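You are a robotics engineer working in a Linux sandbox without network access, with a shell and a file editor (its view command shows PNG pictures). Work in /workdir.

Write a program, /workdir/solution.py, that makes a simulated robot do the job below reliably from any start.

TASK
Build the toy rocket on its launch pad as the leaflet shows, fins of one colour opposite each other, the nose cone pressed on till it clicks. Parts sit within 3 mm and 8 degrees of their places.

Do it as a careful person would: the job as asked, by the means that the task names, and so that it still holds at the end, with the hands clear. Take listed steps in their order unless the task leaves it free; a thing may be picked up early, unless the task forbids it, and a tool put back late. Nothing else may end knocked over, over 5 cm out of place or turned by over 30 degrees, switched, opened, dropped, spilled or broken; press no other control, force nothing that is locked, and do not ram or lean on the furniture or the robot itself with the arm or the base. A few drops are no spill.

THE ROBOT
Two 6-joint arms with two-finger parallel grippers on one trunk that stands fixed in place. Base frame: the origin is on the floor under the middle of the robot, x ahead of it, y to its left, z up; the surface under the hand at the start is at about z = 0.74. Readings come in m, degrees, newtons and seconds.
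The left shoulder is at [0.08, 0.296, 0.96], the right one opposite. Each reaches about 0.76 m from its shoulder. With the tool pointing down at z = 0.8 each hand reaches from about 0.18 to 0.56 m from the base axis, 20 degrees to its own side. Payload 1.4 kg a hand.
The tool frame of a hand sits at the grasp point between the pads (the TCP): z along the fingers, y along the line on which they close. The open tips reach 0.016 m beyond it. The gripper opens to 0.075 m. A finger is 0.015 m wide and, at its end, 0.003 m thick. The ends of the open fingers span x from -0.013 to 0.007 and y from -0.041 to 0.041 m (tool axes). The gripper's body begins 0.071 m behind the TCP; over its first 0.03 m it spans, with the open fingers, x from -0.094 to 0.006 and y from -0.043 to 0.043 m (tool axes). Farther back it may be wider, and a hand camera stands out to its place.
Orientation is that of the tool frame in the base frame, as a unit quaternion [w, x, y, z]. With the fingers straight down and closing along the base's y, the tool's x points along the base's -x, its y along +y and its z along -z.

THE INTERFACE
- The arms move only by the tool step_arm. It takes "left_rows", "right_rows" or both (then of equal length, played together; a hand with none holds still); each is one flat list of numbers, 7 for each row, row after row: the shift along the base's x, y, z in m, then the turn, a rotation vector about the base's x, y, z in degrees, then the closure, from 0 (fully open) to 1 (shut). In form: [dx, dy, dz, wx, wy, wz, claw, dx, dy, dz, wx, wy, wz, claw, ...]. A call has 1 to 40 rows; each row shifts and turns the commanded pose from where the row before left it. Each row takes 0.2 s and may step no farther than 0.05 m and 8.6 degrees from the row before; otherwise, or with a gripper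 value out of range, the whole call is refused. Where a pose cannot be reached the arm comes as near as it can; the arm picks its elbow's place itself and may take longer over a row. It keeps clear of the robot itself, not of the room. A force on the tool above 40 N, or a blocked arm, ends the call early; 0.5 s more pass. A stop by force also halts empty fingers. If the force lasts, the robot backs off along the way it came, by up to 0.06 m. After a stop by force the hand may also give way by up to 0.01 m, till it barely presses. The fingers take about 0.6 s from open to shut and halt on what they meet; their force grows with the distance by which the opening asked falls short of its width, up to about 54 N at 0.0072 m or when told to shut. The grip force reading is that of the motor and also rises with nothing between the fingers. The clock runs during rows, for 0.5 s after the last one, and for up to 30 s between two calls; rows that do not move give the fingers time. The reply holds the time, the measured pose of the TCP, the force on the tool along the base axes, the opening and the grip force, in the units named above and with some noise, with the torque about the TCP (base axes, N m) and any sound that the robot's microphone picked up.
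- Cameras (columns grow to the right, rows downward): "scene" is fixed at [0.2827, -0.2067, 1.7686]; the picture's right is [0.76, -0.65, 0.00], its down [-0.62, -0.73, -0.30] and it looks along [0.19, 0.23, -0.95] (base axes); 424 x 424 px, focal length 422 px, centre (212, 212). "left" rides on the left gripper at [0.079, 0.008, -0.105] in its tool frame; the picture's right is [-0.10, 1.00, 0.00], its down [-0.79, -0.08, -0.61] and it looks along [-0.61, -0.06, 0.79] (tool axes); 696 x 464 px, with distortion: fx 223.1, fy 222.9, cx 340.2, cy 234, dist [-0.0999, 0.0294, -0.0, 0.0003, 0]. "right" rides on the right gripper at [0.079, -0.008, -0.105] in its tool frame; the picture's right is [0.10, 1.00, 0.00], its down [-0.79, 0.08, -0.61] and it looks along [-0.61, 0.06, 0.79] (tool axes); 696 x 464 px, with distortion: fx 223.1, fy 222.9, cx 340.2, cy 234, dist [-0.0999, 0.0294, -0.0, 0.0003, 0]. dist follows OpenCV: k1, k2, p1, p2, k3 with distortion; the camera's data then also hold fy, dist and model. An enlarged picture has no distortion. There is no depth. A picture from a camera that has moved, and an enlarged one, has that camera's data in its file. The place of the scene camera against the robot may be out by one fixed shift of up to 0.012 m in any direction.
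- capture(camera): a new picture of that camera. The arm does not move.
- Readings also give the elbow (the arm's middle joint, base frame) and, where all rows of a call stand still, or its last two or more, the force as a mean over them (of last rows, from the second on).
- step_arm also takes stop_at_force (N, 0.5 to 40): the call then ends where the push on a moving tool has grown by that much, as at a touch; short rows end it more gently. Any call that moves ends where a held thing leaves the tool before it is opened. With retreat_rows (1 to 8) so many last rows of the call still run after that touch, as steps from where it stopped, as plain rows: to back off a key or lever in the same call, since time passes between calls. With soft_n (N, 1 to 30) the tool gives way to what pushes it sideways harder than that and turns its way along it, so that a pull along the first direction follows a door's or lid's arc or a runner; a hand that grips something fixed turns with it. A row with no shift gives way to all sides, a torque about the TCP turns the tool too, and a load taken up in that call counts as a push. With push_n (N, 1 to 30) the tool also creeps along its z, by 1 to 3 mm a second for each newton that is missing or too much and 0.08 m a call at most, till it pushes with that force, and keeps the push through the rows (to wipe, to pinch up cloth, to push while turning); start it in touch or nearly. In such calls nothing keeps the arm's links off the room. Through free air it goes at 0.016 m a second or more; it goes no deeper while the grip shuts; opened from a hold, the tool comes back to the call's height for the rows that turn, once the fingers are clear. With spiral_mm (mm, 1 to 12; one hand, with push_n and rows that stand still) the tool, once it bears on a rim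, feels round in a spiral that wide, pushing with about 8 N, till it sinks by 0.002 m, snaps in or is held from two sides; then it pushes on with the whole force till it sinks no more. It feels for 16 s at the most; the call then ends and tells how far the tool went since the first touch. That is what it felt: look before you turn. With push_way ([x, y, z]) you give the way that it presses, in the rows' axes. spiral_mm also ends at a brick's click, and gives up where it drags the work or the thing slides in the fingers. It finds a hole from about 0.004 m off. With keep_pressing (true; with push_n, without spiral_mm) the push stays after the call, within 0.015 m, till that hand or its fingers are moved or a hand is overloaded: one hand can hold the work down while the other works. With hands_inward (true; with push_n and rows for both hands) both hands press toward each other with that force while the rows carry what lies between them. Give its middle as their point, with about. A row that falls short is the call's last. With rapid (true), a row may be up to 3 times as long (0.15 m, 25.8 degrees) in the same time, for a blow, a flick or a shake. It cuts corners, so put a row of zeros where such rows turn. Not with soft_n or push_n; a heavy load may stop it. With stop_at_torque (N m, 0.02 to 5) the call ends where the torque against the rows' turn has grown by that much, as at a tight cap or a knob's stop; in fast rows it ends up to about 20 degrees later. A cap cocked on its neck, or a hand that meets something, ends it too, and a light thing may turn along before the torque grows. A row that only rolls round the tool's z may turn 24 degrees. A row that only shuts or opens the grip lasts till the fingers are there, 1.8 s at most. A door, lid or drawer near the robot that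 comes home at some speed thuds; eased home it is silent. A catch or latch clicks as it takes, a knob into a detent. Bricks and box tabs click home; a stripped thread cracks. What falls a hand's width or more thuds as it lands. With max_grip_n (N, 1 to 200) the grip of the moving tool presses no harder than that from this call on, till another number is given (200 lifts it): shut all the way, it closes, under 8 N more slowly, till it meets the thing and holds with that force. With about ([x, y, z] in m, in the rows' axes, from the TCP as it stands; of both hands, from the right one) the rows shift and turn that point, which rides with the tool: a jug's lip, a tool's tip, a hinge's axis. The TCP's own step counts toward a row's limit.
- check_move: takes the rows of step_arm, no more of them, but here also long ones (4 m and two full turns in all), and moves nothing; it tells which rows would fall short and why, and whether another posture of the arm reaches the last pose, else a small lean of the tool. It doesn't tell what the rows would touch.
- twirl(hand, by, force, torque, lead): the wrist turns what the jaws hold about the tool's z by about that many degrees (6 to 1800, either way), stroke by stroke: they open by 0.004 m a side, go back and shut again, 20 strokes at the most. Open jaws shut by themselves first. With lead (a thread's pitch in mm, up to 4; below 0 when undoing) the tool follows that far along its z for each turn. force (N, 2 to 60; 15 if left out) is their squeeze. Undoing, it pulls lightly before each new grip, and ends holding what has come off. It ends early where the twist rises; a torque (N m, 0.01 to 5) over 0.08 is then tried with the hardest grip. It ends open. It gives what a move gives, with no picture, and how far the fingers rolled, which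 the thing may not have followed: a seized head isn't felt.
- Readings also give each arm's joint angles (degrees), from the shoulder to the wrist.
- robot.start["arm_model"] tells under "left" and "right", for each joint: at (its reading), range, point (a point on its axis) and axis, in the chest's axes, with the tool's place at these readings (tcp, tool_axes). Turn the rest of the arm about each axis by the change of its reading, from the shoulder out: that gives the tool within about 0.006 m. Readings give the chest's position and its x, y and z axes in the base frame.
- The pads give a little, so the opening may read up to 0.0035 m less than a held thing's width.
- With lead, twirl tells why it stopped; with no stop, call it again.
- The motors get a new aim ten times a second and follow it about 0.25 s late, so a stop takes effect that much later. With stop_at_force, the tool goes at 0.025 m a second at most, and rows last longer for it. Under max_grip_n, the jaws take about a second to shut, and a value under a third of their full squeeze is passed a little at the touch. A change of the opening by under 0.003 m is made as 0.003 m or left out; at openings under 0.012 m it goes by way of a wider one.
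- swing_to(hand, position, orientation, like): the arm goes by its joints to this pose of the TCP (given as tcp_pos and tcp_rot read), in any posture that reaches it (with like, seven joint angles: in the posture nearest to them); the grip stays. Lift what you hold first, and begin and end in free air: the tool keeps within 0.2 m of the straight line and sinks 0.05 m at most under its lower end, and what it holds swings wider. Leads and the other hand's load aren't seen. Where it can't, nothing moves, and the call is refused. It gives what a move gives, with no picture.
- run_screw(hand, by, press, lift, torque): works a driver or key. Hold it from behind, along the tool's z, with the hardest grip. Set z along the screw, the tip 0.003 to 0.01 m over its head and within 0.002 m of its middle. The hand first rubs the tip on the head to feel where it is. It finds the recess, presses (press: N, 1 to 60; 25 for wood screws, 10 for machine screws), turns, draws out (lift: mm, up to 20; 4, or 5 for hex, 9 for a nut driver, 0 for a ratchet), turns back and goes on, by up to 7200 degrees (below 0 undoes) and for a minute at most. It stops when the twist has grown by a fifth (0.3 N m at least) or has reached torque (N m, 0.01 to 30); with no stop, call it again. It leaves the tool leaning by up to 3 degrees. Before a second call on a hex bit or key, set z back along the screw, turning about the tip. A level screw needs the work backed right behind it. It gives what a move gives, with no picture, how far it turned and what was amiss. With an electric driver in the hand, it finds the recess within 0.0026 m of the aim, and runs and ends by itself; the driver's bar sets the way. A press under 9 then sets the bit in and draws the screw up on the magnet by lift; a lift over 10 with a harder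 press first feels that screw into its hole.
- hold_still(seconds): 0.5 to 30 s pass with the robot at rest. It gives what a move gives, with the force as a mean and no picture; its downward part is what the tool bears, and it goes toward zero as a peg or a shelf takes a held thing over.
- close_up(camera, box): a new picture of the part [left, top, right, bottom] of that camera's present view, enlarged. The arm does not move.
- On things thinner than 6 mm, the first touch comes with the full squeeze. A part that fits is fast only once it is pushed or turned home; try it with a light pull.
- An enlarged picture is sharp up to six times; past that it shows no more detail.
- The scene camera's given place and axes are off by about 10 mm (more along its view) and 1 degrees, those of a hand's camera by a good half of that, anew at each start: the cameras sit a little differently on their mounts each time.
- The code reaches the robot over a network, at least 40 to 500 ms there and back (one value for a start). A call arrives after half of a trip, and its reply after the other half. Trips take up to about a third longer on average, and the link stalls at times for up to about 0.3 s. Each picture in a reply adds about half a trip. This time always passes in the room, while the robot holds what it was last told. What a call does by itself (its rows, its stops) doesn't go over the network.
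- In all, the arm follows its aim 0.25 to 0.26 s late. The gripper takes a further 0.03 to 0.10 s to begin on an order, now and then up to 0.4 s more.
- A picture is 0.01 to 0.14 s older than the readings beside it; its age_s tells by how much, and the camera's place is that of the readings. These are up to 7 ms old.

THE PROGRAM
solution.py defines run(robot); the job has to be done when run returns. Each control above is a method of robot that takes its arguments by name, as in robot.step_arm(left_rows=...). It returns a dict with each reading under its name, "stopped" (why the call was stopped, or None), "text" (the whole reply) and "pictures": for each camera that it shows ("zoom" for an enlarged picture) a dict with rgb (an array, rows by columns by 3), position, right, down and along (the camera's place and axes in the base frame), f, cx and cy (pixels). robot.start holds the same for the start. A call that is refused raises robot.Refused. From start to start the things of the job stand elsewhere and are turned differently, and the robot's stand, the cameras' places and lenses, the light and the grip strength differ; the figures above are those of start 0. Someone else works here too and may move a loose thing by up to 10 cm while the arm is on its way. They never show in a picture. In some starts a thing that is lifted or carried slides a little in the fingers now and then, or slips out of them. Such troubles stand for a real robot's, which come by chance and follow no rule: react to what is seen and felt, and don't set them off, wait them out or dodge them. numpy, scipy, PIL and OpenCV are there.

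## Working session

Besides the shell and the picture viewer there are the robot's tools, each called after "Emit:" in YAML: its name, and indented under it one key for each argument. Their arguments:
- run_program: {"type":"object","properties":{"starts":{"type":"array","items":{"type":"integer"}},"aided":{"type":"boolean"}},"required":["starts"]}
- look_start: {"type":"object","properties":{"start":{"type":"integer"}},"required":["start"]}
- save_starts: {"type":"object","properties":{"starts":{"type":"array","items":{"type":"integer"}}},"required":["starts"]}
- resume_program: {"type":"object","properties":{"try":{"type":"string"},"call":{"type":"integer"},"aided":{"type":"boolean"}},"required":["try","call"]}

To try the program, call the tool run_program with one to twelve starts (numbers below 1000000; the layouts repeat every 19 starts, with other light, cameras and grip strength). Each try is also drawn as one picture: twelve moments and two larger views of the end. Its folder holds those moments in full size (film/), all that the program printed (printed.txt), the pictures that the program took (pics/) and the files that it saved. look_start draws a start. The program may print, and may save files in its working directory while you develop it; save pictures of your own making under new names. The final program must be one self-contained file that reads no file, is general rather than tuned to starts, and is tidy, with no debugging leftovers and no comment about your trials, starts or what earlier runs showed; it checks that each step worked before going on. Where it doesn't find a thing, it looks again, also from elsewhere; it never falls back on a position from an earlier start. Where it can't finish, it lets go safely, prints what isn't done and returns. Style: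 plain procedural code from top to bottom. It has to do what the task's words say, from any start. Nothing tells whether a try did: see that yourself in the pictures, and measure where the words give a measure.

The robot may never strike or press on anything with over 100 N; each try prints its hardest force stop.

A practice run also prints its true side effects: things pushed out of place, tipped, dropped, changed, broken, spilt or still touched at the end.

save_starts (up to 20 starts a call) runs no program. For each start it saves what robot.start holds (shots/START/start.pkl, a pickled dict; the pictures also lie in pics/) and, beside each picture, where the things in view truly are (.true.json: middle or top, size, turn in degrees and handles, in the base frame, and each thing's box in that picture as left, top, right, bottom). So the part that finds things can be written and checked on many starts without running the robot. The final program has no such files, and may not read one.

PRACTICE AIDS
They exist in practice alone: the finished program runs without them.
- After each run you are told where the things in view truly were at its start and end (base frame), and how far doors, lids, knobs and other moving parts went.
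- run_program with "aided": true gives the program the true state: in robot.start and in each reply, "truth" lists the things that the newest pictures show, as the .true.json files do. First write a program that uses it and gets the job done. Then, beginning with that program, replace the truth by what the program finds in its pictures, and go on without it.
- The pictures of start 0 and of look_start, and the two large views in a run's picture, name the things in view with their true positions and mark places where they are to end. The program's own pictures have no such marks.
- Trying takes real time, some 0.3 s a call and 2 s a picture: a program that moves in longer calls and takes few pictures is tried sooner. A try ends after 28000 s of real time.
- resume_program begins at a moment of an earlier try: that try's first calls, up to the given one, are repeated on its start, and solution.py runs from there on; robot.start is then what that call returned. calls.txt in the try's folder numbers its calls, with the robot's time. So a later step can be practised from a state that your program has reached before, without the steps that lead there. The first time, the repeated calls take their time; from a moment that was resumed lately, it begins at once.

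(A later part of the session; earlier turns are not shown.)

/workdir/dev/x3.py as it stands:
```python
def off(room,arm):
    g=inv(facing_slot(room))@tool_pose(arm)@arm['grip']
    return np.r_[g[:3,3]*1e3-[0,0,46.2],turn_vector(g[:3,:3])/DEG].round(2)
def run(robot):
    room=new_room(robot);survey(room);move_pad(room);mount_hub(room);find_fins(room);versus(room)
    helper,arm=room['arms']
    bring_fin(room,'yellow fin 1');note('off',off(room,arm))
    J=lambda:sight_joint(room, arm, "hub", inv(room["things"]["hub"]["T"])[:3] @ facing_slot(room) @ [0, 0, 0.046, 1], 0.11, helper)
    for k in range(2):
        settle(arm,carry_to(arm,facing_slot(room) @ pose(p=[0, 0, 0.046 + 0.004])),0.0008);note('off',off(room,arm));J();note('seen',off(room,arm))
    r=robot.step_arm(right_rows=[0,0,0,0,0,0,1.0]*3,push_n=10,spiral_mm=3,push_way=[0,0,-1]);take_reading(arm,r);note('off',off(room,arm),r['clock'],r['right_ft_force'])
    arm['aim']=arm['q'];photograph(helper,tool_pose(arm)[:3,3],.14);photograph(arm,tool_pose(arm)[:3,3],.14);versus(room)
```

View /workdir/dev/a.png

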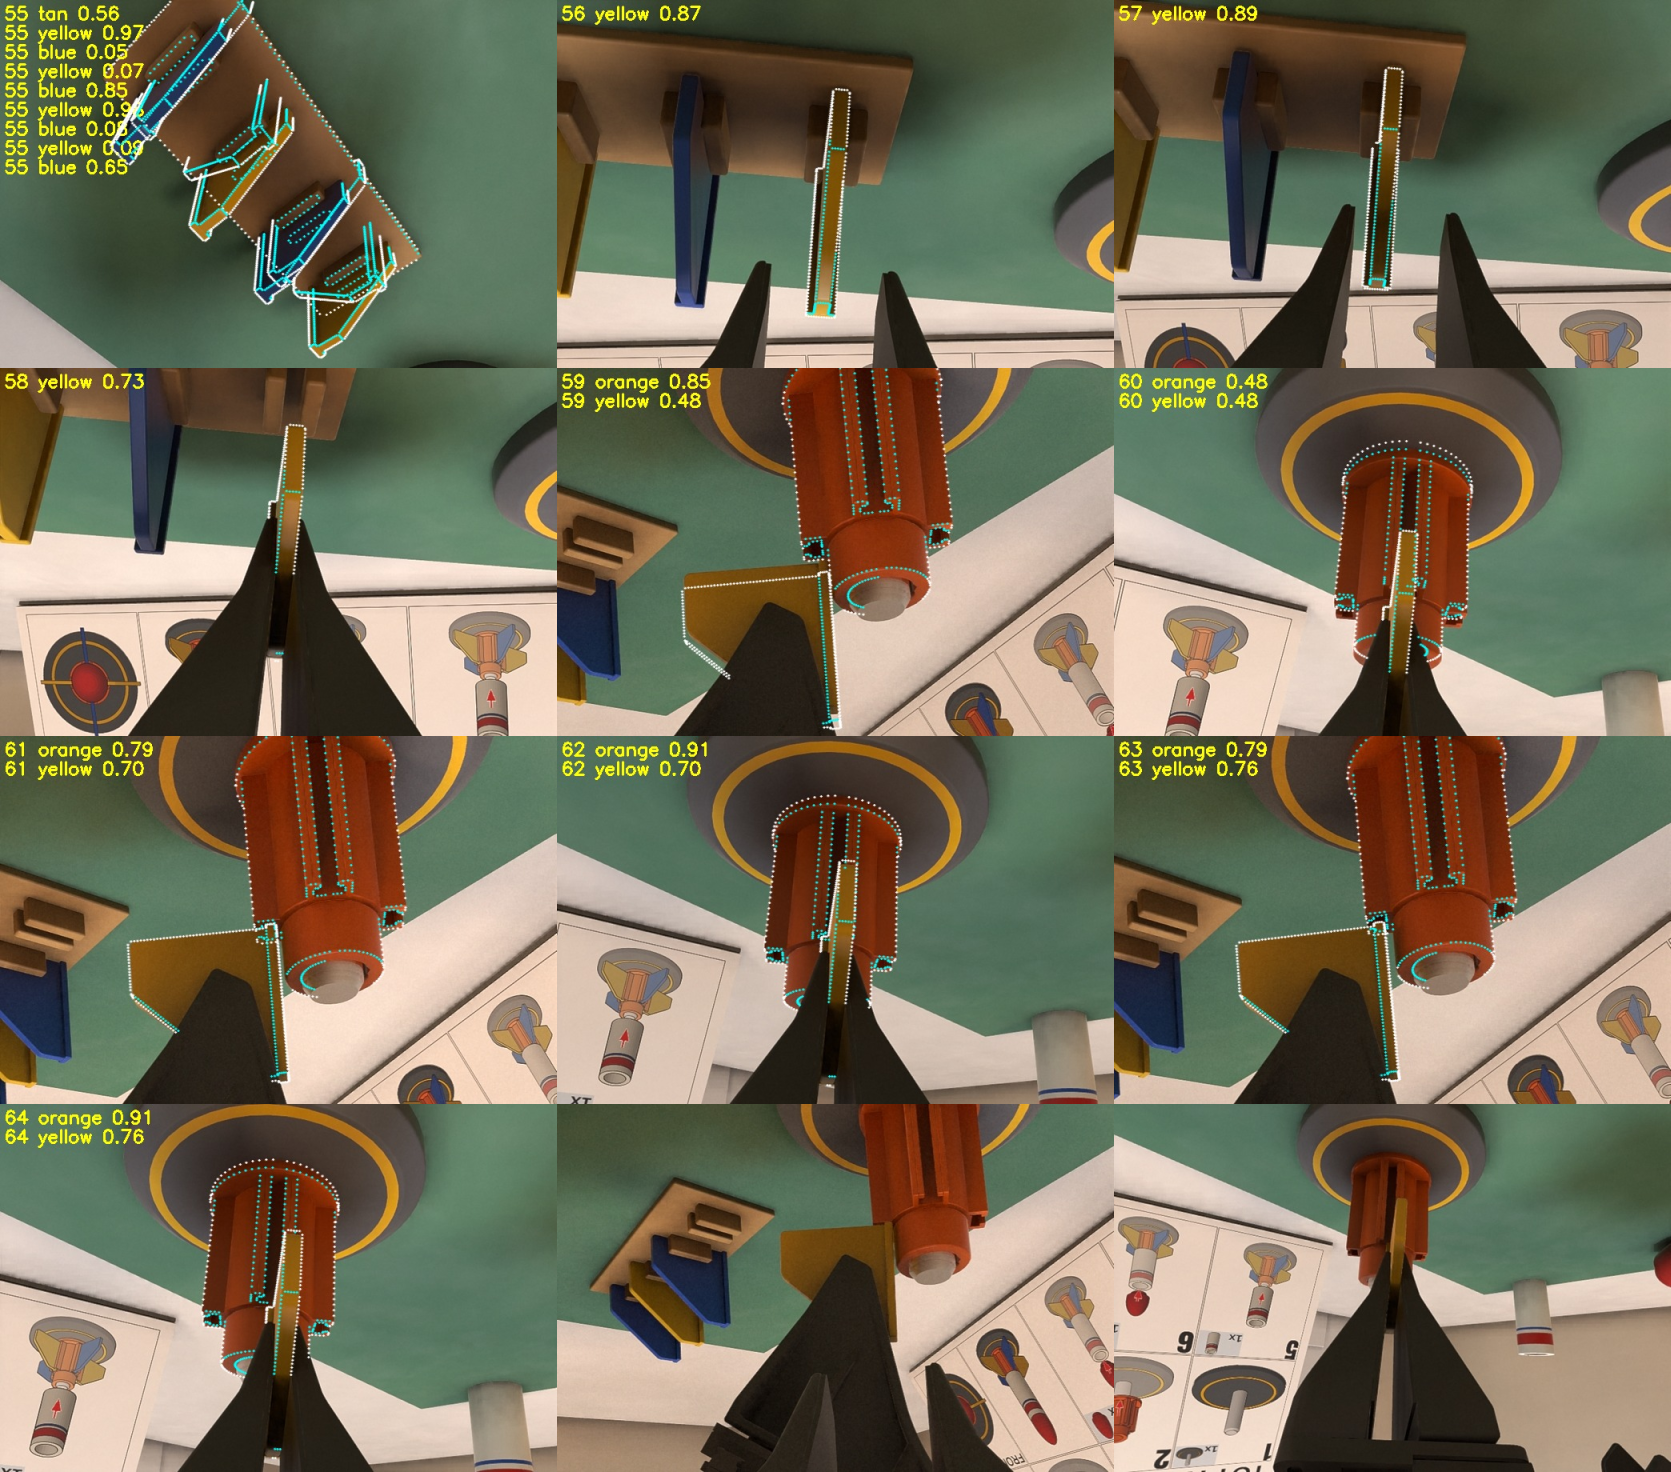

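```bash
cd /workdir/dev && ls && wc -l p*.py x3.py dbg.py && cat p0_base.py p1_vision.py
```

```text
a.png
b.png
b.sh
build.py
bundle.py
c.png
cal.py
cal2.py
cal3.py
cams.pkl
col.py
dbg.py
e1.py
e2.py
e3.py
e4.py
e5.py
f1.py
f2.py
f3.py
fits.pkl
g1.py
g2.py
geo.py
k1.py
kin.py
lab.py
mont.py
p0_base.py
p1_vision.py
p2_arm.py
p3_room.py
p4_look.py
p5_survey.py
p6_grip.py
p7_fit.py
plot.py
reach.py
sheet.py
sheet0.png
sheet1.png
t1.py
truths.txt
tv.py
v.py
vis.py
x1.py
x2.py
x3.py
  100 p0_base.py
  331 p1_vision.py
  183 p2_arm.py
  112 p3_room.py
  229 p4_look.py
   75 p5_survey.py
  147 p6_grip.py
   70 p7_fit.py
   12 plot.py
   12 x3.py
   60 dbg.py
 1331 total
from functools import lru_cache

import cv2
import numpy as np
from scipy.spatial import ConvexHull
from scipy.spatial.distance import cdist
from scipy.spatial.transform import Rotation

MM = 0.001
DEG = np.pi / 180
UP = np.array([0.0, 0.0, 1.0])
BOARD = 0.748  # about the height of the project board; the calibration refines it
GOOD = 0.5  # the share of a shape's edges that a picture must show


# ---------------------------------------------------------------- poses

def unit(v):
    v = np.asarray(v, float)
    return v / np.maximum(np.linalg.norm(v, axis=-1, keepdims=True), 1e-12)


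def size(v):
    return float(np.linalg.norm(v))


def turn(vector):
    """Rotation matrix of a rotation vector."""
    return cv2.Rodrigues(np.array(vector, float))[0]


def turn_vector(R):
    return Rotation.from_matrix(R).as_rotvec()


def rx(degrees):
    return turn([degrees * DEG, 0, 0])


def ry(degrees):
    return turn([0, degrees * DEG, 0])


def rz(degrees):
    return turn([0, 0, degrees * DEG])


def turn_onto(a, b):
    """The shortest rotation that takes direction a to direction b."""
    a, b = unit(a), unit(b)
    axis = np.cross(a, b)
    return turn(unit(axis) * np.arctan2(size(axis), a @ b))


def squared_up(M):
    u, _, v = np.linalg.svd(M)
    return u @ v


def pose(R=np.eye(3), p=(0, 0, 0)):
    T = np.eye(4)
    T[:3, :3], T[:3, 3] = R, p
    return T


def inv(T):
    return pose(T[:3, :3].T, -T[:3, :3].T @ T[:3, 3])


def apply(T, points):
    return np.asarray(points, float) @ T[:3, :3].T + T[:3, 3]


def shifted(T, shift):
    return pose(T[:3, :3], T[:3, 3] + shift)


def turned(T, R, centre):
    return pose(R, centre - R @ centre) @ T


def gap(T, goal):
    """Shift and rotation vector that take pose T to the goal."""
    return np.r_[goal[:3, 3] - T[:3, 3], turn_vector(goal[:3, :3] @ T[:3, :3].T)]


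def heading(v):
    return np.arctan2(v[1], v[0]) / DEG


def tilt(T):
    return np.arccos(np.clip(T[2, 2], -1, 1)) / DEG


def wrapped(angle, period=360):
    return (angle + period / 2) % period - period / 2


def ramp(x, lo, hi):
    return np.clip((x - lo) / (hi - lo), 0, 1)
from p0_base import *


# ---------------------------------------------------------------- shapes of the parts (mm)
# A shape is a set of convex solids and of points along its edges. An edge point holds its place,
# its direction, the paint that borders it and the side on which that paint lies.

def new_shape(paint, folds, rests, wobble=0.6, **more):
    """folds: how many turns about its axis look alike (0: all); rests: the slants it can rest at."""
    yaws = [np.arange(0, 360 / folds if folds else 1, 22.5) if abs(slant[2, 2]) > 0.9 else np.arange(0, 360, 15) for slant in rests]
    return dict(dict(paint=paint, sign=paint, folds=folds, round=folds == 0, rests=list(zip(rests, yaws)), wobble=wobble,
                     stands=True, solids=[], corners=[], limbs=[], edges=[]), **more)


def add_solid(shape, corners):
    corners = np.asarray(corners, float) * MM
    hull = ConvexHull(corners)
    shape["solids"].append(np.unique(np.round(hull.equations, 7), axis=0))
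    shape["corners"].append(corners[hull.vertices])


def add_line(shape, a, b, spacing=1.6):
    a, b = np.array(a, float), np.array(b, float)
    count = max(2, round(size(b - a) / spacing + 0.013))
    for s in np.arange(1, count + 1) / (count + 1):
        shape["edges"].append(((a + s * (b - a)) * MM, unit(b - a), shape["paint"], np.zeros(3)))


def add_circle(shape, r, z, paint=None, side=(0, 0), count=64):
    for a in np.arange(count) * 2 * np.pi / count:
        c, s = np.cos(a), np.sin(a)
        shape["edges"].append((np.array([r * c, r * s, z]) * MM, np.array([-s, c, 0]),
                               paint or shape["paint"], np.array([side[0] * c, side[0] * s, side[1]])))


def add_turned(shape, profile):
    """A convex solid of revolution from (radius, height) pairs."""
    a = np.arange(20) * np.pi / 10
    add_solid(shape, np.vstack([np.c_[r * np.cos(a), r * np.sin(a), z + 0 * a] for r, z in profile]))
    for (r0, z0), (r1, z1) in zip(profile, profile[1:]):
        count = max(1, round((z1 - z0) / 1.6 + 0.013))
        for s in (np.arange(count) + 0.5) / count:
            shape["limbs"].append([(r0 + s * (r1 - r0)) * MM, (z0 + s * (z1 - z0)) * MM, (r1 - r0) / (z1 - z0)])


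def block(xs, ys, zs):
    return np.array([[x, y, z] for x in xs for y in ys for z in zs], float)


def finished(shape):
    shape["points"], shape["ways"], shape["paints"], shape["sides"] = map(np.array, zip(*shape["edges"]))
    corners = np.vstack(shape["corners"])
    shape["middle"] = (corners.min(0) + corners.max(0)) / 2
    shape["reach"] = np.linalg.norm(corners - shape["middle"], axis=1).max()
    shape.setdefault("mark", shape["middle"])
    shape["skin"] = corners[ConvexHull(corners).vertices]
    return shape


def hub_shape(rf=24.1, zf=3.53, rb=16.13, zs=49.7, rs=14.46, ri=9.8, ro=21.93, wi=4.41, wo=6.27, rl=19.77, wg=2.43, rk=16.1, H=65.45):
    shape = new_shape("orange", 4, [rx(0)])
    for r, lo, hi in ((rf, 0, zf), (rb, zf, zs), (rs, zs, H)):
        add_turned(shape, [(r, lo), (r, hi)])
    for r, z in ((rf - .1, 0.1), (rf - .1, zf - .1), (rs - .1, H - .1), (ri, H)):
        add_circle(shape, r, z)
    for quarter in range(4):
        R = rz(90 * quarter)
        add_solid(shape, block((12, rk), (-wi, wi), (zf, zs)) @ R.T)
        for s in (-1, 1):
            add_solid(shape, block((13, ro), (s * wi, s * wo), (zf, zs)) @ R.T)
            add_solid(shape, block((rl, ro), (s * wg, s * wo), (zf, zs)) @ R.T)
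            rail = [(15, wo), (ro, wo), (ro, wg), (rl, wg), (rl, wi), (rk, wi), (rk, 0)]
            for (x0, y0), (x1, y1) in zip(rail, rail[1:]):
                add_line(shape, R @ [x0, s * y0, zs], R @ [x1, s * y1, zs])
            for x, y in rail[1:3]:
                add_line(shape, R @ [x, s * y, zf], R @ [x, s * y, zs], 2.2)
    return finished(shape)


def fin_shape(paint, L=44, H=45, h1=16, l1=14, t=2, th=3, w=4):
    shape = new_shape(paint, 1, [rx(0), rx(90), rx(-90)], 2, stands=False)
    blade = [(th, 0), (L, 0), (L, h1), (l1, H), (th, H)]
    add_solid(shape, [[x, y, z] for x, z in blade + [(1, 0), (1, H)] for y in (-t, t)])
    add_solid(shape, block((0, th), (-w, w), (0, H)))
    for s in (-1, 1):
        for (x0, z0), (x1, z1) in zip(blade, blade[1:]):
            add_line(shape, [x0, s * t, z0], [x1, s * t, z1], 1)
        for x in (0, th):
            add_line(shape, [x, s * w, 0], [x, s * w, H], 1)
        for z in (0, H):
            add_line(shape, [0, s * w, z], [th, s * w, z], 0.8)
            add_line(shape, [th, s * t, z], [th, s * w, z], 0.8)
    for x, half, z in [(0, w, 0), (0, w, H)] + [(x, t, z) for x, z in blade[1:4]]:
        add_line(shape, [x, -half, z], [x, half, z], 0.8)
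    return finished(shape)


def pad_shape(R=55.7, z1=8.05, z2=14.2, r2=48.7, rp=8.9, z3=81.85, rt=7.0, ra=41.75, rb=45.9, H=85.05):
    shape = new_shape("", 0, [rx(0)], 0.4, sign="yellow", mark=UP * z2 * MM)
    add_turned(shape, [(R, 0), (R, z1), (r2, z2)])
    add_turned(shape, [(rp, z2), (rp, z3), (rt, H)])
    for r, z in ((R, 0), (R, z1), (rt, H), (rp, z3)):
        add_circle(shape, r, z, count=int(20 + r))
    add_circle(shape, ra, z2 + 0.2, "yellow", (1, 0), 90)
    add_circle(shape, rb, z2 + 0.2, "yellow", (-1, 0), 90)
    return finished(shape)


def tube_shape(r=21.55, ri=14.98, a=62.2, b=64.95, c=69.2, d=82.95, H=94.0):
    shape = new_shape("", 0, [rx(0), rx(90), rx(180)], sign="red", mark=UP * (c + d) / 2 * MM)
    add_turned(shape, [(r, 0), (r, H)])
    for z in (0, H):
        add_circle(shape, r, z)
        add_circle(shape, ri, z)
    for paint, lo, hi in (("blue", a, b), ("red", c, d)):
        add_circle(shape, r + 0.1, lo, paint, (0, 1))
        add_circle(shape, r + 0.1, hi, paint, (0, -1))
    shape["bands"] = [("red", c * MM, d * MM)]
    return finished(shape)


def cone_shape(rs=14.5, rc=13.0, zc=1.5, zs=11.9, r=21.1, H=66.3, r1=21.15, r2=20.35, r3=18.45, r4=15.85, r5=13.0, r6=9.45, r7=5.3, r8=2.1):
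    shape = new_shape("red", 0, [rx(0), rx(103)], 2)
    add_turned(shape, [(rc, 0), (rs, zc), (rs, zs)])
    add_turned(shape, [(r, zs), (r1, 22), (r2, 32), (r3, 41), (r4, 49), (r5, 55), (r6, 60), (r7, 63.5), (r8, H - 0.5)])
    for radius, z in ((rc, 0), (r, zs)):
        add_circle(shape, radius, z)
    return finished(shape)


@lru_cache(maxsize=None)
def fingers_shape(opening, x0=5.3, a0=-5.9, a1=-19.4, a2=-26.9, a3=-41.5, t0=2.8, t1=5.5, t2=7.6, t3=17.6, z1=0.8, z2=-11.5, z3=-35.3):
    shape = new_shape("dark", 1, [])
    levels = [(16, a0, t0), (z1, a1, t1), (z2, a2, t2), (z3, a3, t3), (-52, -90, 34)]
    for s in (-1, 1):
        rings = [[(x0, s * w, z), (x0, s * (w + t), z), (x, s * (w + t), z), (x, s * w, z)]
                 for z, x, t in levels for w in [opening / MM / 2]]
        for level, (near, far) in enumerate(zip(rings, rings[1:])):
            add_solid(shape, near + far)
            for corner in (1, 3) if level < 3 else ():
                add_line(shape, near[corner], far[corner], 0.8 + 0.5 * level)
        add_line(shape, rings[0][0], rings[0][1], 0.25)
        add_line(shape, rings[0][0], rings[0][3], 0.8)
    return finished(shape)


def holder_shape(a=70, b=28, t=4, x0=-11, x1=11, y0=2.4, y1=6.4, H=14):
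    shape = new_shape("tan", 2, [rx(0)], 0.8, mark=UP * t * MM)
    boxes = [((-b, b), (-a, a), (0, t))]
    boxes += [((x0, x1), (y + s * y0, y + s * y1), (t, H)) for y in (-54, -18, 18, 54) for s in (-1, 1)]
    for xs, ys, zs in boxes:
        add_solid(shape, block(xs, ys, zs))
        for z in zs[zs[0] > 0:]:
            for x in xs:
                add_line(shape, [x, ys[0], z], [x, ys[1], z], 2.5)
            for y in ys:
                add_line(shape, [xs[0], y, z], [xs[1], y, z], 2.5)
    return finished(shape)


# ---------------------------------------------------------------- seeing a shape in a picture

PAINTS = {"orange": (6, 10, 25, 31, 0.38, 0.55), "red": (-22, -14, 7, 11, 0.38, 0.55),
          "yellow": (31, 37, 64, 74, 0.42, 0.58), "tan": (15, 21, 35, 41, 0.24, 0.34),
          "blue": (-175, -160, -115, -95, 0.22, 0.40), "green": (58, 75, 170, 185, 0.10, 0.20)}


def paint_share(rgb, paint):
    """From 0 to 1: how surely each pixel shows this paint."""
    hue, sat, val = np.moveaxis(cv2.cvtColor(rgb.astype(np.float32), cv2.COLOR_RGB2HSV), -1, 0)
    if paint == "dark":
        return ramp(val, 100, 55) * ramp(sat, 0.6, 0.45)
    h0, h1, h2, h3, s0, s1 = PAINTS[paint]
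    hue = (h1 + h2) / 2 + wrapped(hue - (h1 + h2) / 2)
    return ramp(hue, h0, h1) * ramp(hue, h3, h2) * ramp(sat, s0, s1) * ramp(sat * val, 6, 14)


def project(view, points):
    q = apply(inv(view["T"]), points)
    return q[..., :2] / np.maximum(q[..., 2:], 0.005) * view["f"] + view["c"]


def ray(view, uv):
    return view["T"][:3, :3] @ unit(np.r_[(np.asarray(uv) - view["c"]) / view["f"], 1])


def blocked(solids, eye, points, far=1.0, slack=8e-5):
    """Which of the rays from the eye to the points (or beyond) run into one of the solids."""
    hit = np.zeros(len(points), bool)
    for planes in solids:
        rate = (points - eye) @ planes[:, :3].T
        at = -(planes[:, :3] @ eye + planes[:, 3] + slack) / np.where(np.abs(rate) < 1e-12, 1e-12, rate)
        hit |= np.where(rate < 0, at, 0).max(1).clip(0) < np.where(rate >= 0, at, far).min(1).clip(None, far)
    return hit


def outline(shape, eye):
    """The shape's edge points, with those of its curved sides as seen from the eye."""
    points, ways, paints, sides = (shape[k] for k in ("points", "ways", "paints", "sides"))
    if shape["limbs"]:
        r, z, slope = np.array(shape["limbs"] * 2).T
        cos = (r + slope * (eye[2] - z)) / max(size(eye[:2]), 1e-6)
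        a = heading(eye) * DEG + np.arccos(np.clip(cos, -1, 1)) * np.repeat([-1, 1], len(r) // 2)
        r = r * (np.abs(cos) < 1)
        colour = np.full(len(r), shape["paint"], "U8")
        for paint, lo, hi in shape.get("bands", ()):
            colour[(z > lo) & (z < hi)] = paint
        points = np.vstack([points, np.c_[r * np.cos(a), r * np.sin(a), z]])
        ways = np.vstack([ways, unit(np.c_[slope * np.cos(a), slope * np.sin(a), np.ones(len(r))])])
        paints, sides = np.r_[paints, colour], np.vstack([sides, np.zeros((len(r), 3))])
    return points, ways, paints, sides


def seen_edges(view, shape, T, hiders=()):
    """The edge points that this view can see, each with the way out of its paint."""
    eye = apply(inv(T), view["T"][:3, 3])
    points, ways, paints, sides = outline(shape, eye)
    out = np.cross(ways, unit(points - eye))
    keep = ~blocked(shape["solids"], eye, points) & (np.linalg.norm(out, axis=1) > 0.2)
    for other, place in hiders:
        keep &= ~blocked(other["solids"], apply(inv(place), view["T"][:3, 3]), apply(inv(place) @ T, points))
    points, ways, paints, sides, out = points[keep], ways[keep], paints[keep], sides[keep], unit(out[keep])
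    ahead, behind = (blocked(shape["solids"], eye, points + s * out, 9, 0) for s in (7e-4, -7e-4))
    facing = np.sum(out * sides, axis=1)
    rim = (ahead != behind) & ~sides.any(axis=1)
    out[np.where(rim, ahead, facing > 0)] *= -1
    paints = np.where(rim | (np.abs(facing) > 0.15), paints, "")
    return dict(index=np.nonzero(keep)[0], points=points, out=out, paints=paints, rim=rim)


def in_picture(view, edges, T):
    """Pixel places of the edge points, and the pixel directions out of their paint."""
    uv = project(view, apply(T, edges["points"]))
    return uv, unit(project(view, apply(T, edges["points"] + 1e-4 * edges["out"])) - uv)


def find_edges(view, edges, T, span):
    """Looks across each edge for the real one: its offset in pixels and how sure it is."""
    uv, out = in_picture(view, edges, T)
    steps = np.arange(-span - 3, span + 4)
    strips = 0
    for along in (-1.5, 0, 1.5):
        grid = (uv[:, None] + out[:, None] * steps[:, None] + along * out[:, None, ::-1] * [-1, 1]).astype(np.float32)
        strips = strips + cv2.remap(view["rgb"], grid[..., 0], grid[..., 1], cv2.INTER_LINEAR,
                                    borderMode=cv2.BORDER_REPLICATE) / 3
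    slope = np.linalg.norm(strips[:, 2:] - strips[:, :-2], axis=2)[:, 1:-1]
    middle = slope[:, 1:-1]
    contrast = middle / (strips[:, 3:-3].mean(2) + 25)
    sure = (middle >= slope[:, 2:]) * (middle > slope[:, :-2]) * np.sqrt(ramp(contrast, 0.04, 0.3))
    for paint in set(edges["paints"]) - {""}:
        rows = edges["paints"] == paint
        share = paint_share(strips[rows], paint)
        sure[rows] *= ramp(np.maximum(share[:, :-6], share[:, 1:-5]) - share[:, 6:], 0.05, 0.5)
    best = (sure * np.exp(-(steps[3:-3] / (span + 1)) ** 2)).argmax(1)
    rows = np.arange(len(best))
    a, b, c = slope[rows, best], slope[rows, best + 1], slope[rows, best + 2]
    offset = best - span + np.clip(0.5 * (a - c) / np.minimum(a - 2 * b + c, -1e-6), -0.5, 0.5)
    inside = np.all((uv > 3) & (uv < np.array(view["rgb"].shape[1::-1]) - 4), axis=1)
    return offset, sure[rows, best] * inside, out


def fit(views, shape, start, spread, spans=(14, 10, 7, 5, 4, 3, 3), hiders=(), expected=None):
    """Moves the shape from its start pose till its edges lie on those in the views. The spread
    (metres, degrees) says how far off the expected pose may be. Gives the pose and the share
    of the edges that were found."""
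    T, expected = start, start if expected is None else expected
    trust = np.diag(np.repeat([1 / spread[0], 1 / (spread[1] * DEG)], 3)) ** 2
    for round_, span in enumerate(spans):
        if round_ in (0, len(spans) // 2, len(spans) - 1):
            sets = [seen_edges(view, shape, T, hiders) for view in views]
        centre = apply(T, shape["middle"])
        rates, offsets, weights, counts = [], [], [], []
        for view, edges in zip(views, sets):
            if not len(edges["points"]):
                continue
            offset, sure, out = find_edges(view, edges, T, span)
            points = apply(T, edges["points"])
            q = apply(inv(view["T"]), points)
            rate = np.c_[out, -np.sum(out * q[:, :2], axis=1) / q[:, 2]] * view["f"] / q[:, 2:] @ view["T"][:3, :3].T
            count = np.where(edges["paints"] != "", 1, np.where(edges["rim"], 0.7, 0.3))
            rates.append(np.c_[rate, np.cross(points - centre, rate)])
            offsets.append(offset)
            weights.append(sure * count ** (3 if span > 7 else 1))
            counts.append(count)
        if not rates:
            return T, 0.0
        J, offset, weight, count = map(np.concatenate, (rates, offsets, weights, counts))
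        pull = np.r_[apply(expected, shape["middle"]) - centre, gap(T, expected)[3:]]
        x = np.zeros(6)
        for _ in range(5):
            w = weight / (1 + ((offset - J @ x) / (0.35 * span)) ** 2) ** 2 / (0.6 * span) ** 2
            x = np.linalg.solve(J.T @ (J * w[:, None]) + trust, J.T @ (w * offset) + trust @ pull)
        T = shifted(turned(T, turn(x[3:]), centre), x[:3])
    found = np.sum(count * ramp(weight / count, 0.1, 0.5) * ramp(np.abs(offset - J @ x), 2, 1))
    return T, found / count.sum()


def slide_over(view, shape, T, limit, hiders=()):
    """Slides the shape across the view, by up to the limit (m), to where its paints match best."""
    edges = seen_edges(view, shape, T, hiders)
    if not np.any(edges["paints"] != ""):
        return 0.0, T
    eye, centre = view["T"][:3, 3], apply(T, shape["middle"])
    n = int(np.clip(limit * view["f"] / apply(inv(view["T"]), centre)[2] / 4, 2, 70))
    uv, out = in_picture(view, edges, T)
    total = np.zeros((2 * n + 1, 2 * n + 1), np.float32)
    for paint in set(edges["paints"]) - {""}:
        if paint not in view["maps"]:
            small = cv2.resize(paint_share(view["rgb"], paint), None, fx=0.25, fy=0.25, interpolation=cv2.INTER_AREA)
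            view["maps"][paint] = cv2.copyMakeBorder(cv2.GaussianBlur(small, (0, 0), 1), *[200] * 4, cv2.BORDER_CONSTANT)
        share, rows = view["maps"][paint], edges["paints"] == paint
        sides = [np.round((uv[rows] - 1.5) / 4 + s * out[rows]).astype(int) + 200 - n for s in (-1.3, 1.8)]
        for (u0, v0), (u1, v1) in zip(*np.clip(sides, 0, np.array(share.shape[::-1]) - 2 * n - 1)):
            total += (share[v0:v0 + 2 * n + 1, u0:u0 + 2 * n + 1] - share[v1:v1 + 2 * n + 1, u1:u1 + 2 * n + 1]).clip(0)
    v, u = np.mgrid[-n:n + 1, -n:n + 1]
    total *= (1 - 0.25 * (u * u + v * v) / n ** 2) / np.sum(edges["paints"] != "")
    best = total.argmax()
    way = ray(view, project(view, centre) + 4 * np.array([u.flat[best], v.flat[best]]))
    return float(total.flat[best]), shifted(T, eye + way * size(centre - eye) - centre)


def locate(view, shape, guesses, limit, spread, hiders=(), keep=3):
    """The best fit of the shape near any of the guessed poses."""
    eye, slid = view["T"][:3, 3], []
    for T in guesses:
        way = unit(apply(T, shape["middle"]) - eye)
        depths = (0,) if limit < 0.012 else (-0.5 * limit, 0, 0.5 * limit)
        slid.append(sorted((slide_over(view, shape, shifted(T, way * d), limit, hiders) for d in depths),
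                           key=lambda s: -s[0]))
    starts = [T for _, T in sorted((s for group in slid for s in group[:2]), key=lambda s: -s[0])[:keep]]
    return max((fit([view], shape, T, spread, hiders=hiders) for T in starts), key=lambda f: f[1])
```

```bash
cd /workdir/dev && cat p2_arm.py p3_room.py
```

```text
from p1_vision import *


# ---------------------------------------------------------------- the arms

JOINTS = [0, 1, 3, 4, 5, 6]
STIFFNESS = np.array([80, 80, 80, 10, 10, 10.0])  # N m per radian
SLACK = np.array([0.35, 1.05, 1.0, 1.0, 0.6, 0.6]) * DEG


class Trouble(Exception):
    """A step did not work."""


def hand_turn(yaw, lean):
    """The tool pointing down, then leaning its tips towards the heading yaw."""
    return rz(yaw) @ ry(-lean) @ np.diag([-1.0, 1.0, -1.0])


def read_pose(reply, side):
    w, x, y, z = reply[side + "_tcp_rot"]
    return pose(Rotation.from_quat([x, y, z, w]).as_matrix(), reply[side + "_tcp_pos"])


def camera_pose(picture):
    return pose(squared_up(np.c_[picture["right"], picture["down"], picture["along"]]), picture["position"])


def new_arm(robot, side):
    start = robot.start
    chest = pose(squared_up(np.array(start["chest axes"]).T), start["chest position"])
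    model = start["arm_model"][side]
    at, limits, points, axes = (np.array([model[key][j] for j in JOINTS], float) for key in ("at", "range", "point", "axis"))
    told_mount = inv(read_pose(start, side)) @ camera_pose(start["pictures"][side])
    arm = dict(robot=robot, side=side, at=at * DEG, limits=limits * DEG, points=apply(chest, points),
               axes=unit(axes @ chest[:3, :3].T), tool=chest @ pose(squared_up(np.array(model["tool_axes"]).T), model["tcp"]),
               lens=start["pictures"][side], told_mount=told_mount, mount=told_mount, errors=np.zeros(12),
               claw=0.0, holds=None, lift=0.0, slack=np.array([-SLACK, SLACK]))
    take_reading(arm, start)
    arm["aim"] = arm["q"]
    return arm


def chain(arm, q):
    """The tool's pose at these joint angles, its rates of motion, and the joints' places."""
    T, points, axes = np.eye(4), np.zeros((6, 3)), np.zeros((6, 3))
    for j, (point, axis) in enumerate(zip(arm["points"], arm["axes"])):
        points[j], axes[j] = T[:3, :3] @ point + T[:3, 3], T[:3, :3] @ axis
        R = turn(axis * (q[j] - arm["at"][j]))
        T = T @ pose(R, point - R @ point)
    T = T @ arm["tool"]
    return T, np.vstack([np.cross(axes, T[:3, 3] - points).T, axes.T]), points


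def solve_chain(arm, goal, q):
    """Joint angles near q that reach the goal, or None."""
    weight = np.array([1, 1, 1, 0.2, 0.2, 0.2])
    for _ in range(25):
        T, J, _ = chain(arm, q)
        miss, J = gap(T, goal) * weight, J * weight[:, None]
        if size(miss) < 2e-6:
            return q
        step = np.linalg.solve(J.T @ J + 1e-5 * np.eye(6), J.T @ miss)
        q = q + step * min(1, 0.5 / np.abs(step).max())
    return None


def tool_pose(arm, q=None):
    """Where the tool truly is at these joint readings."""
    return chain(arm, (arm["q"] if q is None else q) + arm["errors"][:6])[0]


def joints_for(arm, goal, near=None):
    """The joint readings that truly put the tool at the goal, or None."""
    q = solve_chain(arm, goal, (arm["q"] if near is None else near) + arm["errors"][:6])
    return None if q is None else q - arm["errors"][:6]


def take_reading(arm, reply):
    side = arm["side"]
    q = np.array(reply[side + "_joint angles"])[JOINTS] * DEG
    T, J, _ = chain(arm, q)
    weight = np.repeat([1 / 5e-5, 1 / 7e-4], 3)
    J, miss = J * weight[:, None], gap(T, read_pose(reply, side)) * weight
    arm["q"] = q + np.linalg.solve(J.T @ J + np.eye(6) / 6e-4 ** 2, J.T @ miss)
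    arm["width"], arm["reply"] = reply[side + "_gripper_width"], reply


def play(arm, aims, **options):
    """Commands these joint angles, one row each."""
    rows, last = [], chain(arm, arm["aim"])[0]
    for aim in aims:
        T = chain(arm, aim)[0]
        step = gap(last, T) / [1, 1, 1, DEG, DEG, DEG]
        count = int(max(size(step[:3]) / 0.049, size(step[3:]) / 8.5)) + 1
        rows += [[*(step / count), arm["claw"]]] * count
        last = T
    for first in range(0, len(rows), 40):
        flat = [float(x) for row in rows[first:first + 40] for x in row]
        reply = arm["robot"].step_arm(**{arm["side"] + "_rows": flat}, **options)
        take_reading(arm, reply)
        if reply["stopped"]:
            break
    arm["aim"] = aims[-1]
    return reply


def pushing(arm, q, force, point=None):
    """How far the joints have to be aimed ahead to press with this force at the point."""
    T, J, _ = chain(arm, q + arm["errors"][:6])
    lever = np.zeros(3) if point is None else point - T[:3, 3]
    return J.T @ np.r_[force, np.cross(lever, force)] / STIFFNESS


def follow(arm, path, rest=1, free=True):
    """Takes the joints along the path. Each is aimed ahead by the slack that its friction needs;
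    where the way is free, what is left over at the end teaches the slack."""
    aims, last, lead, run = [], arm["q"], arm["slack"].mean(0), np.zeros(6)
    for q in path:
        step = np.where(np.abs(q - last) > 0.06 * DEG, q - last, 0)
        lead = np.select([step > 0, step < 0], arm["slack"][::-1], lead)
        run = np.where(run * step < 0, 0, run) + step
        last = last + step
        aims.append(last + lead + pushing(arm, last, UP * arm["lift"]))
    play(arm, aims + aims[-1:] * rest)
    if free and not arm["reply"]["stopped"]:
        taught = np.array([run < -0.8 * DEG, run > 0.8 * DEG])
        arm["slack"] += 0.3 * taught * np.clip(last - arm["q"], -1.5 * DEG, 1.5 * DEG)


def eased(count):
    return (1 - np.cos(np.arange(1, count + 1) / count * np.pi)) / 2


def joint_line(start, end, pace=4):
    return [start + s * (end - start) for s in eased(int(np.abs(end - start).max() / DEG / pace) + 3)]


def tool_line(arm, start, goal, pace=0.012):
    """Joint angles that take the tool straight from those at the start to the goal, or None."""
    T, path = tool_pose(arm, start), [start]
    way = gap(T, goal)
    for s in eased(int(max(size(way[:3]), 0.2 * size(way[3:])) / pace) + 3):
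        path.append(joints_for(arm, pose(turn(s * way[3:]) @ T[:3, :3], T[:3, 3] + s * way[:3]), path[-1]))
        if path[-1] is None:
            return None
    return path[1:]


def glide(arm, goal, pace=0.012, free=True):
    path = tool_line(arm, arm["q"], goal, pace)
    if path is None:
        raise Trouble("a place is out of the %s arm's reach" % arm["side"])
    follow(arm, path, free=free)


def settle(arm, goal, within=0.0012, tries=5):
    """Glides to the goal and corrects what the friction leaves."""
    glide(arm, goal)
    for _ in range(tries):
        if size(gap(tool_pose(arm), goal)[:3]) < within:
            break
        q = joints_for(arm, goal)
        follow(arm, [np.where(np.abs(q - arm["q"]) > 0.15 * DEG, q, arm["q"])], free=False)


def set_jaws(arm, opening, force=30):
    arm["claw"] = float(np.clip(1 - opening / 0.075, 0, 1))
    play(arm, [arm["aim"]] * (7 if opening == 0 else 3), max_grip_n=force)


def relax(arm):
    """Takes all strain off the joints."""
    play(arm, [arm["q"] + arm["slack"].mean(0) + pushing(arm, arm["q"], UP * arm["lift"])])


def regain_aim(arm):
    """After a stop or a push the commanded pose is unknown. This sets it anew, where the tool is."""
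    T, like = chain(arm, arm["q"])[0], np.insert(arm["q"], 2, 0) / DEG
    quaternion = np.roll(Rotation.from_matrix(T[:3, :3]).as_quat(), 1)
    arm["aim"] = arm["q"]
    take_reading(arm, arm["robot"].swing_to(hand=arm["side"], position=T[:3, 3].tolist(),
                                            orientation=quaternion.tolist(), like=like.tolist()))
from p2_arm import *


# ---------------------------------------------------------------- keeping clear

def hand_balls(opening):
    """Balls (x, y, z, radius) in the tool's axes that cover the hand."""
    levels = np.array([(16, -6, 3), (1, -19, 5.5), (-12, -27, 8), (-35, -42, 18), (-50, -90, 32), (-72, -92, 34)], float)
    balls = [(79, 0, -105, 26), (40, 0, -125, 16), (-44, 0, -110, 42), (-44, 0, -150, 40), (-85, 0, -190, 36)]
    balls += [(x, y, -88, 16) for x in (-80, -44, -8) for y in (-45, 0, 45)]
    for z in (16, 9, 1, -6, -12, -20, -28, -35, -43, -50, -61, -72):
        back, thick = (np.interp(-z, -levels[:, 0], levels[:, k]) for k in (1, 2))
        balls += [(x, s * (opening / MM / 2 + t), z, 0) for s in (-1, 1) for t in (0, thick)
                  for x in np.linspace(5.5, back, 2 + int(-back / 15))]
    return np.array(balls) * MM


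def arm_balls(arm, q, opening):
    T, _, joints = chain(arm, q + arm["errors"][:6])
    hand = hand_balls(opening)
    links = [joints[j] + s * (joints[j + 1] - joints[j]) for j in (2, 3) for s in (0.25, 0.5, 0.75, 1)]
    return np.vstack([np.c_[apply(T, hand[:, :3]), hand[:, 3]], np.c_[links, np.full(8, 0.045)]])


def distance_to(thing, balls):
    """About how far the nearest of the balls is from the thing."""
    shape, points = thing["shape"], apply(inv(thing["T"]), balls[:, :3])
    rough = np.linalg.norm(points - shape["middle"], axis=1) - shape["reach"] - balls[:, 3]
    near = rough < 0.04
    if not near.any():
        return rough.min()
    return min(((points[near] @ planes[:, :3].T + planes[:, 3]).max(1) - balls[near, 3]).min() for planes in shape["solids"])


def loose_things(room, but=()):
    held = [arm["holds"] for arm in room["arms"]]
    return [thing for name, thing in room["things"].items() if thing["T"] is not None and name not in [*held, *but]]


def clearance(room, arm, q, opening=None, load=None, but=(), floor=None):
    """The least room round the arm, and round its load (shape, pose in the tool), at these joint angles."""
    balls = arm_balls(arm, q, arm["width"] if opening is None else opening)
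    least = np.min(balls[:, 2] - balls[:, 3]) - (room["floor"] if floor is None else floor)
    if load is not None:
        skin = apply(tool_pose(arm, q) @ load[1], load[0]["skin"])
        balls = np.vstack([balls, np.c_[skin, np.zeros(len(skin))]])
    x, _, z, r = balls.T
    deck = np.maximum(x - 0.15, z - 0.9) - r
    leaflet = room["far"] + 0.25 * (z - room["floor"]) - x - r
    other = next(a for a in room["arms"] if a is not arm)
    theirs = arm_balls(other, other["q"], other["width"])[::-1]
    theirs = theirs[(theirs[:, 3] > 0) | (np.arange(len(theirs)) % 4 == 0)]
    apart = cdist(balls[:, :3], theirs[:, :3]) - r[:, None] - theirs[:, 3]
    return min(least, deck.min(), leaflet.min(), apart.min() - 0.012,
               *(distance_to(thing, balls) for thing in loose_things(room, but)))


def posture(arm, goal):
    """The joint readings for this tool pose in the arm's usual posture, or None."""
    way = goal[:3, 3] - arm["points"][0]
    if size(apply(goal, [-0.044, 0, -0.19]) - arm["points"][1]) > 0.62:
        return None
    guess = np.array([heading(way) * arm["axes"][0, 2], 20, 90, 45, 90, 0]) * DEG
    ahead = chain(arm, guess)[0]
    twist = (turn_onto(ahead[:3, 2], goal[:3, 2]) @ ahead[:3, :3]).T @ goal[:3, :3]
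    guess[5] = heading(twist[:, 0]) * DEG * np.sign(chain(arm, guess)[1][3:, 5] @ ahead[:3, 2])
    q = joints_for(arm, goal, guess)
    return q if q is not None and joint_room(arm, q) > 3 else None


def joint_room(arm, q):
    """Degrees to the nearest joint limit or to the stretched elbow."""
    joints = chain(arm, q)[2]
    bend = np.arccos(unit(joints[2] - joints[1]) @ unit(joints[3] - joints[2])) / DEG
    return min(np.min(q - arm["limits"][:, 0]) / DEG, np.min(arm["limits"][:, 1] - q) / DEG, bend - 25)


def load_of(room, arm):
    return (room["things"][arm["holds"]]["shape"], arm["grip"]) if arm["holds"] else None


def travel(room, arm, goal):
    """Goes to the goal by the joints, over whatever stands in the way."""
    end = posture(arm, goal)
    if end is None:
        raise Trouble("a place is out of the %s arm's reach" % arm["side"])
    load, here, routes = load_of(room, arm), tool_pose(arm), []
    enough = min(0.02, 0.8 * min(clearance(room, arm, q, load=load) for q in (arm["q"], end)))
    for height in (0, 0.88, 0.92, 0.96, 1.0, None):
        if height is None:
            stops = [posture(arm, T) for T in (shifted(here, [0, 0, 0.04]), home_pose(arm), shifted(goal, [0, 0, 0.04]))]
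        else:
            stops = [posture(arm, shifted(T, UP * (height - T[2, 3]))) for T in (here, goal) if T[2, 3] < height - 0.01]
        stops = [arm["q"]] + [q for q in stops if q is not None] + [end]
        path = [q for a, b in zip(stops, stops[1:]) for q in joint_line(a, b)]
        routes.append((min(clearance(room, arm, q, load=load) for q in path), path))
        if routes[-1][0] >= enough:
            break
    note("travel", arm["side"], goal[:3, 3], "routes", np.array([r[0] for r in routes]) * 1e3, enough * 1e3)  # DEV
    follow(arm, max(routes, key=lambda route: route[0])[1])


def side_of(arm):
    return np.sign(arm["points"][0, 1])


def home_pose(arm):
    return pose(hand_turn(0, 25), [0.29, 0.36 * side_of(arm), 1.02])


def bearing(arm, point):
    return heading(point - arm["points"][0])
```

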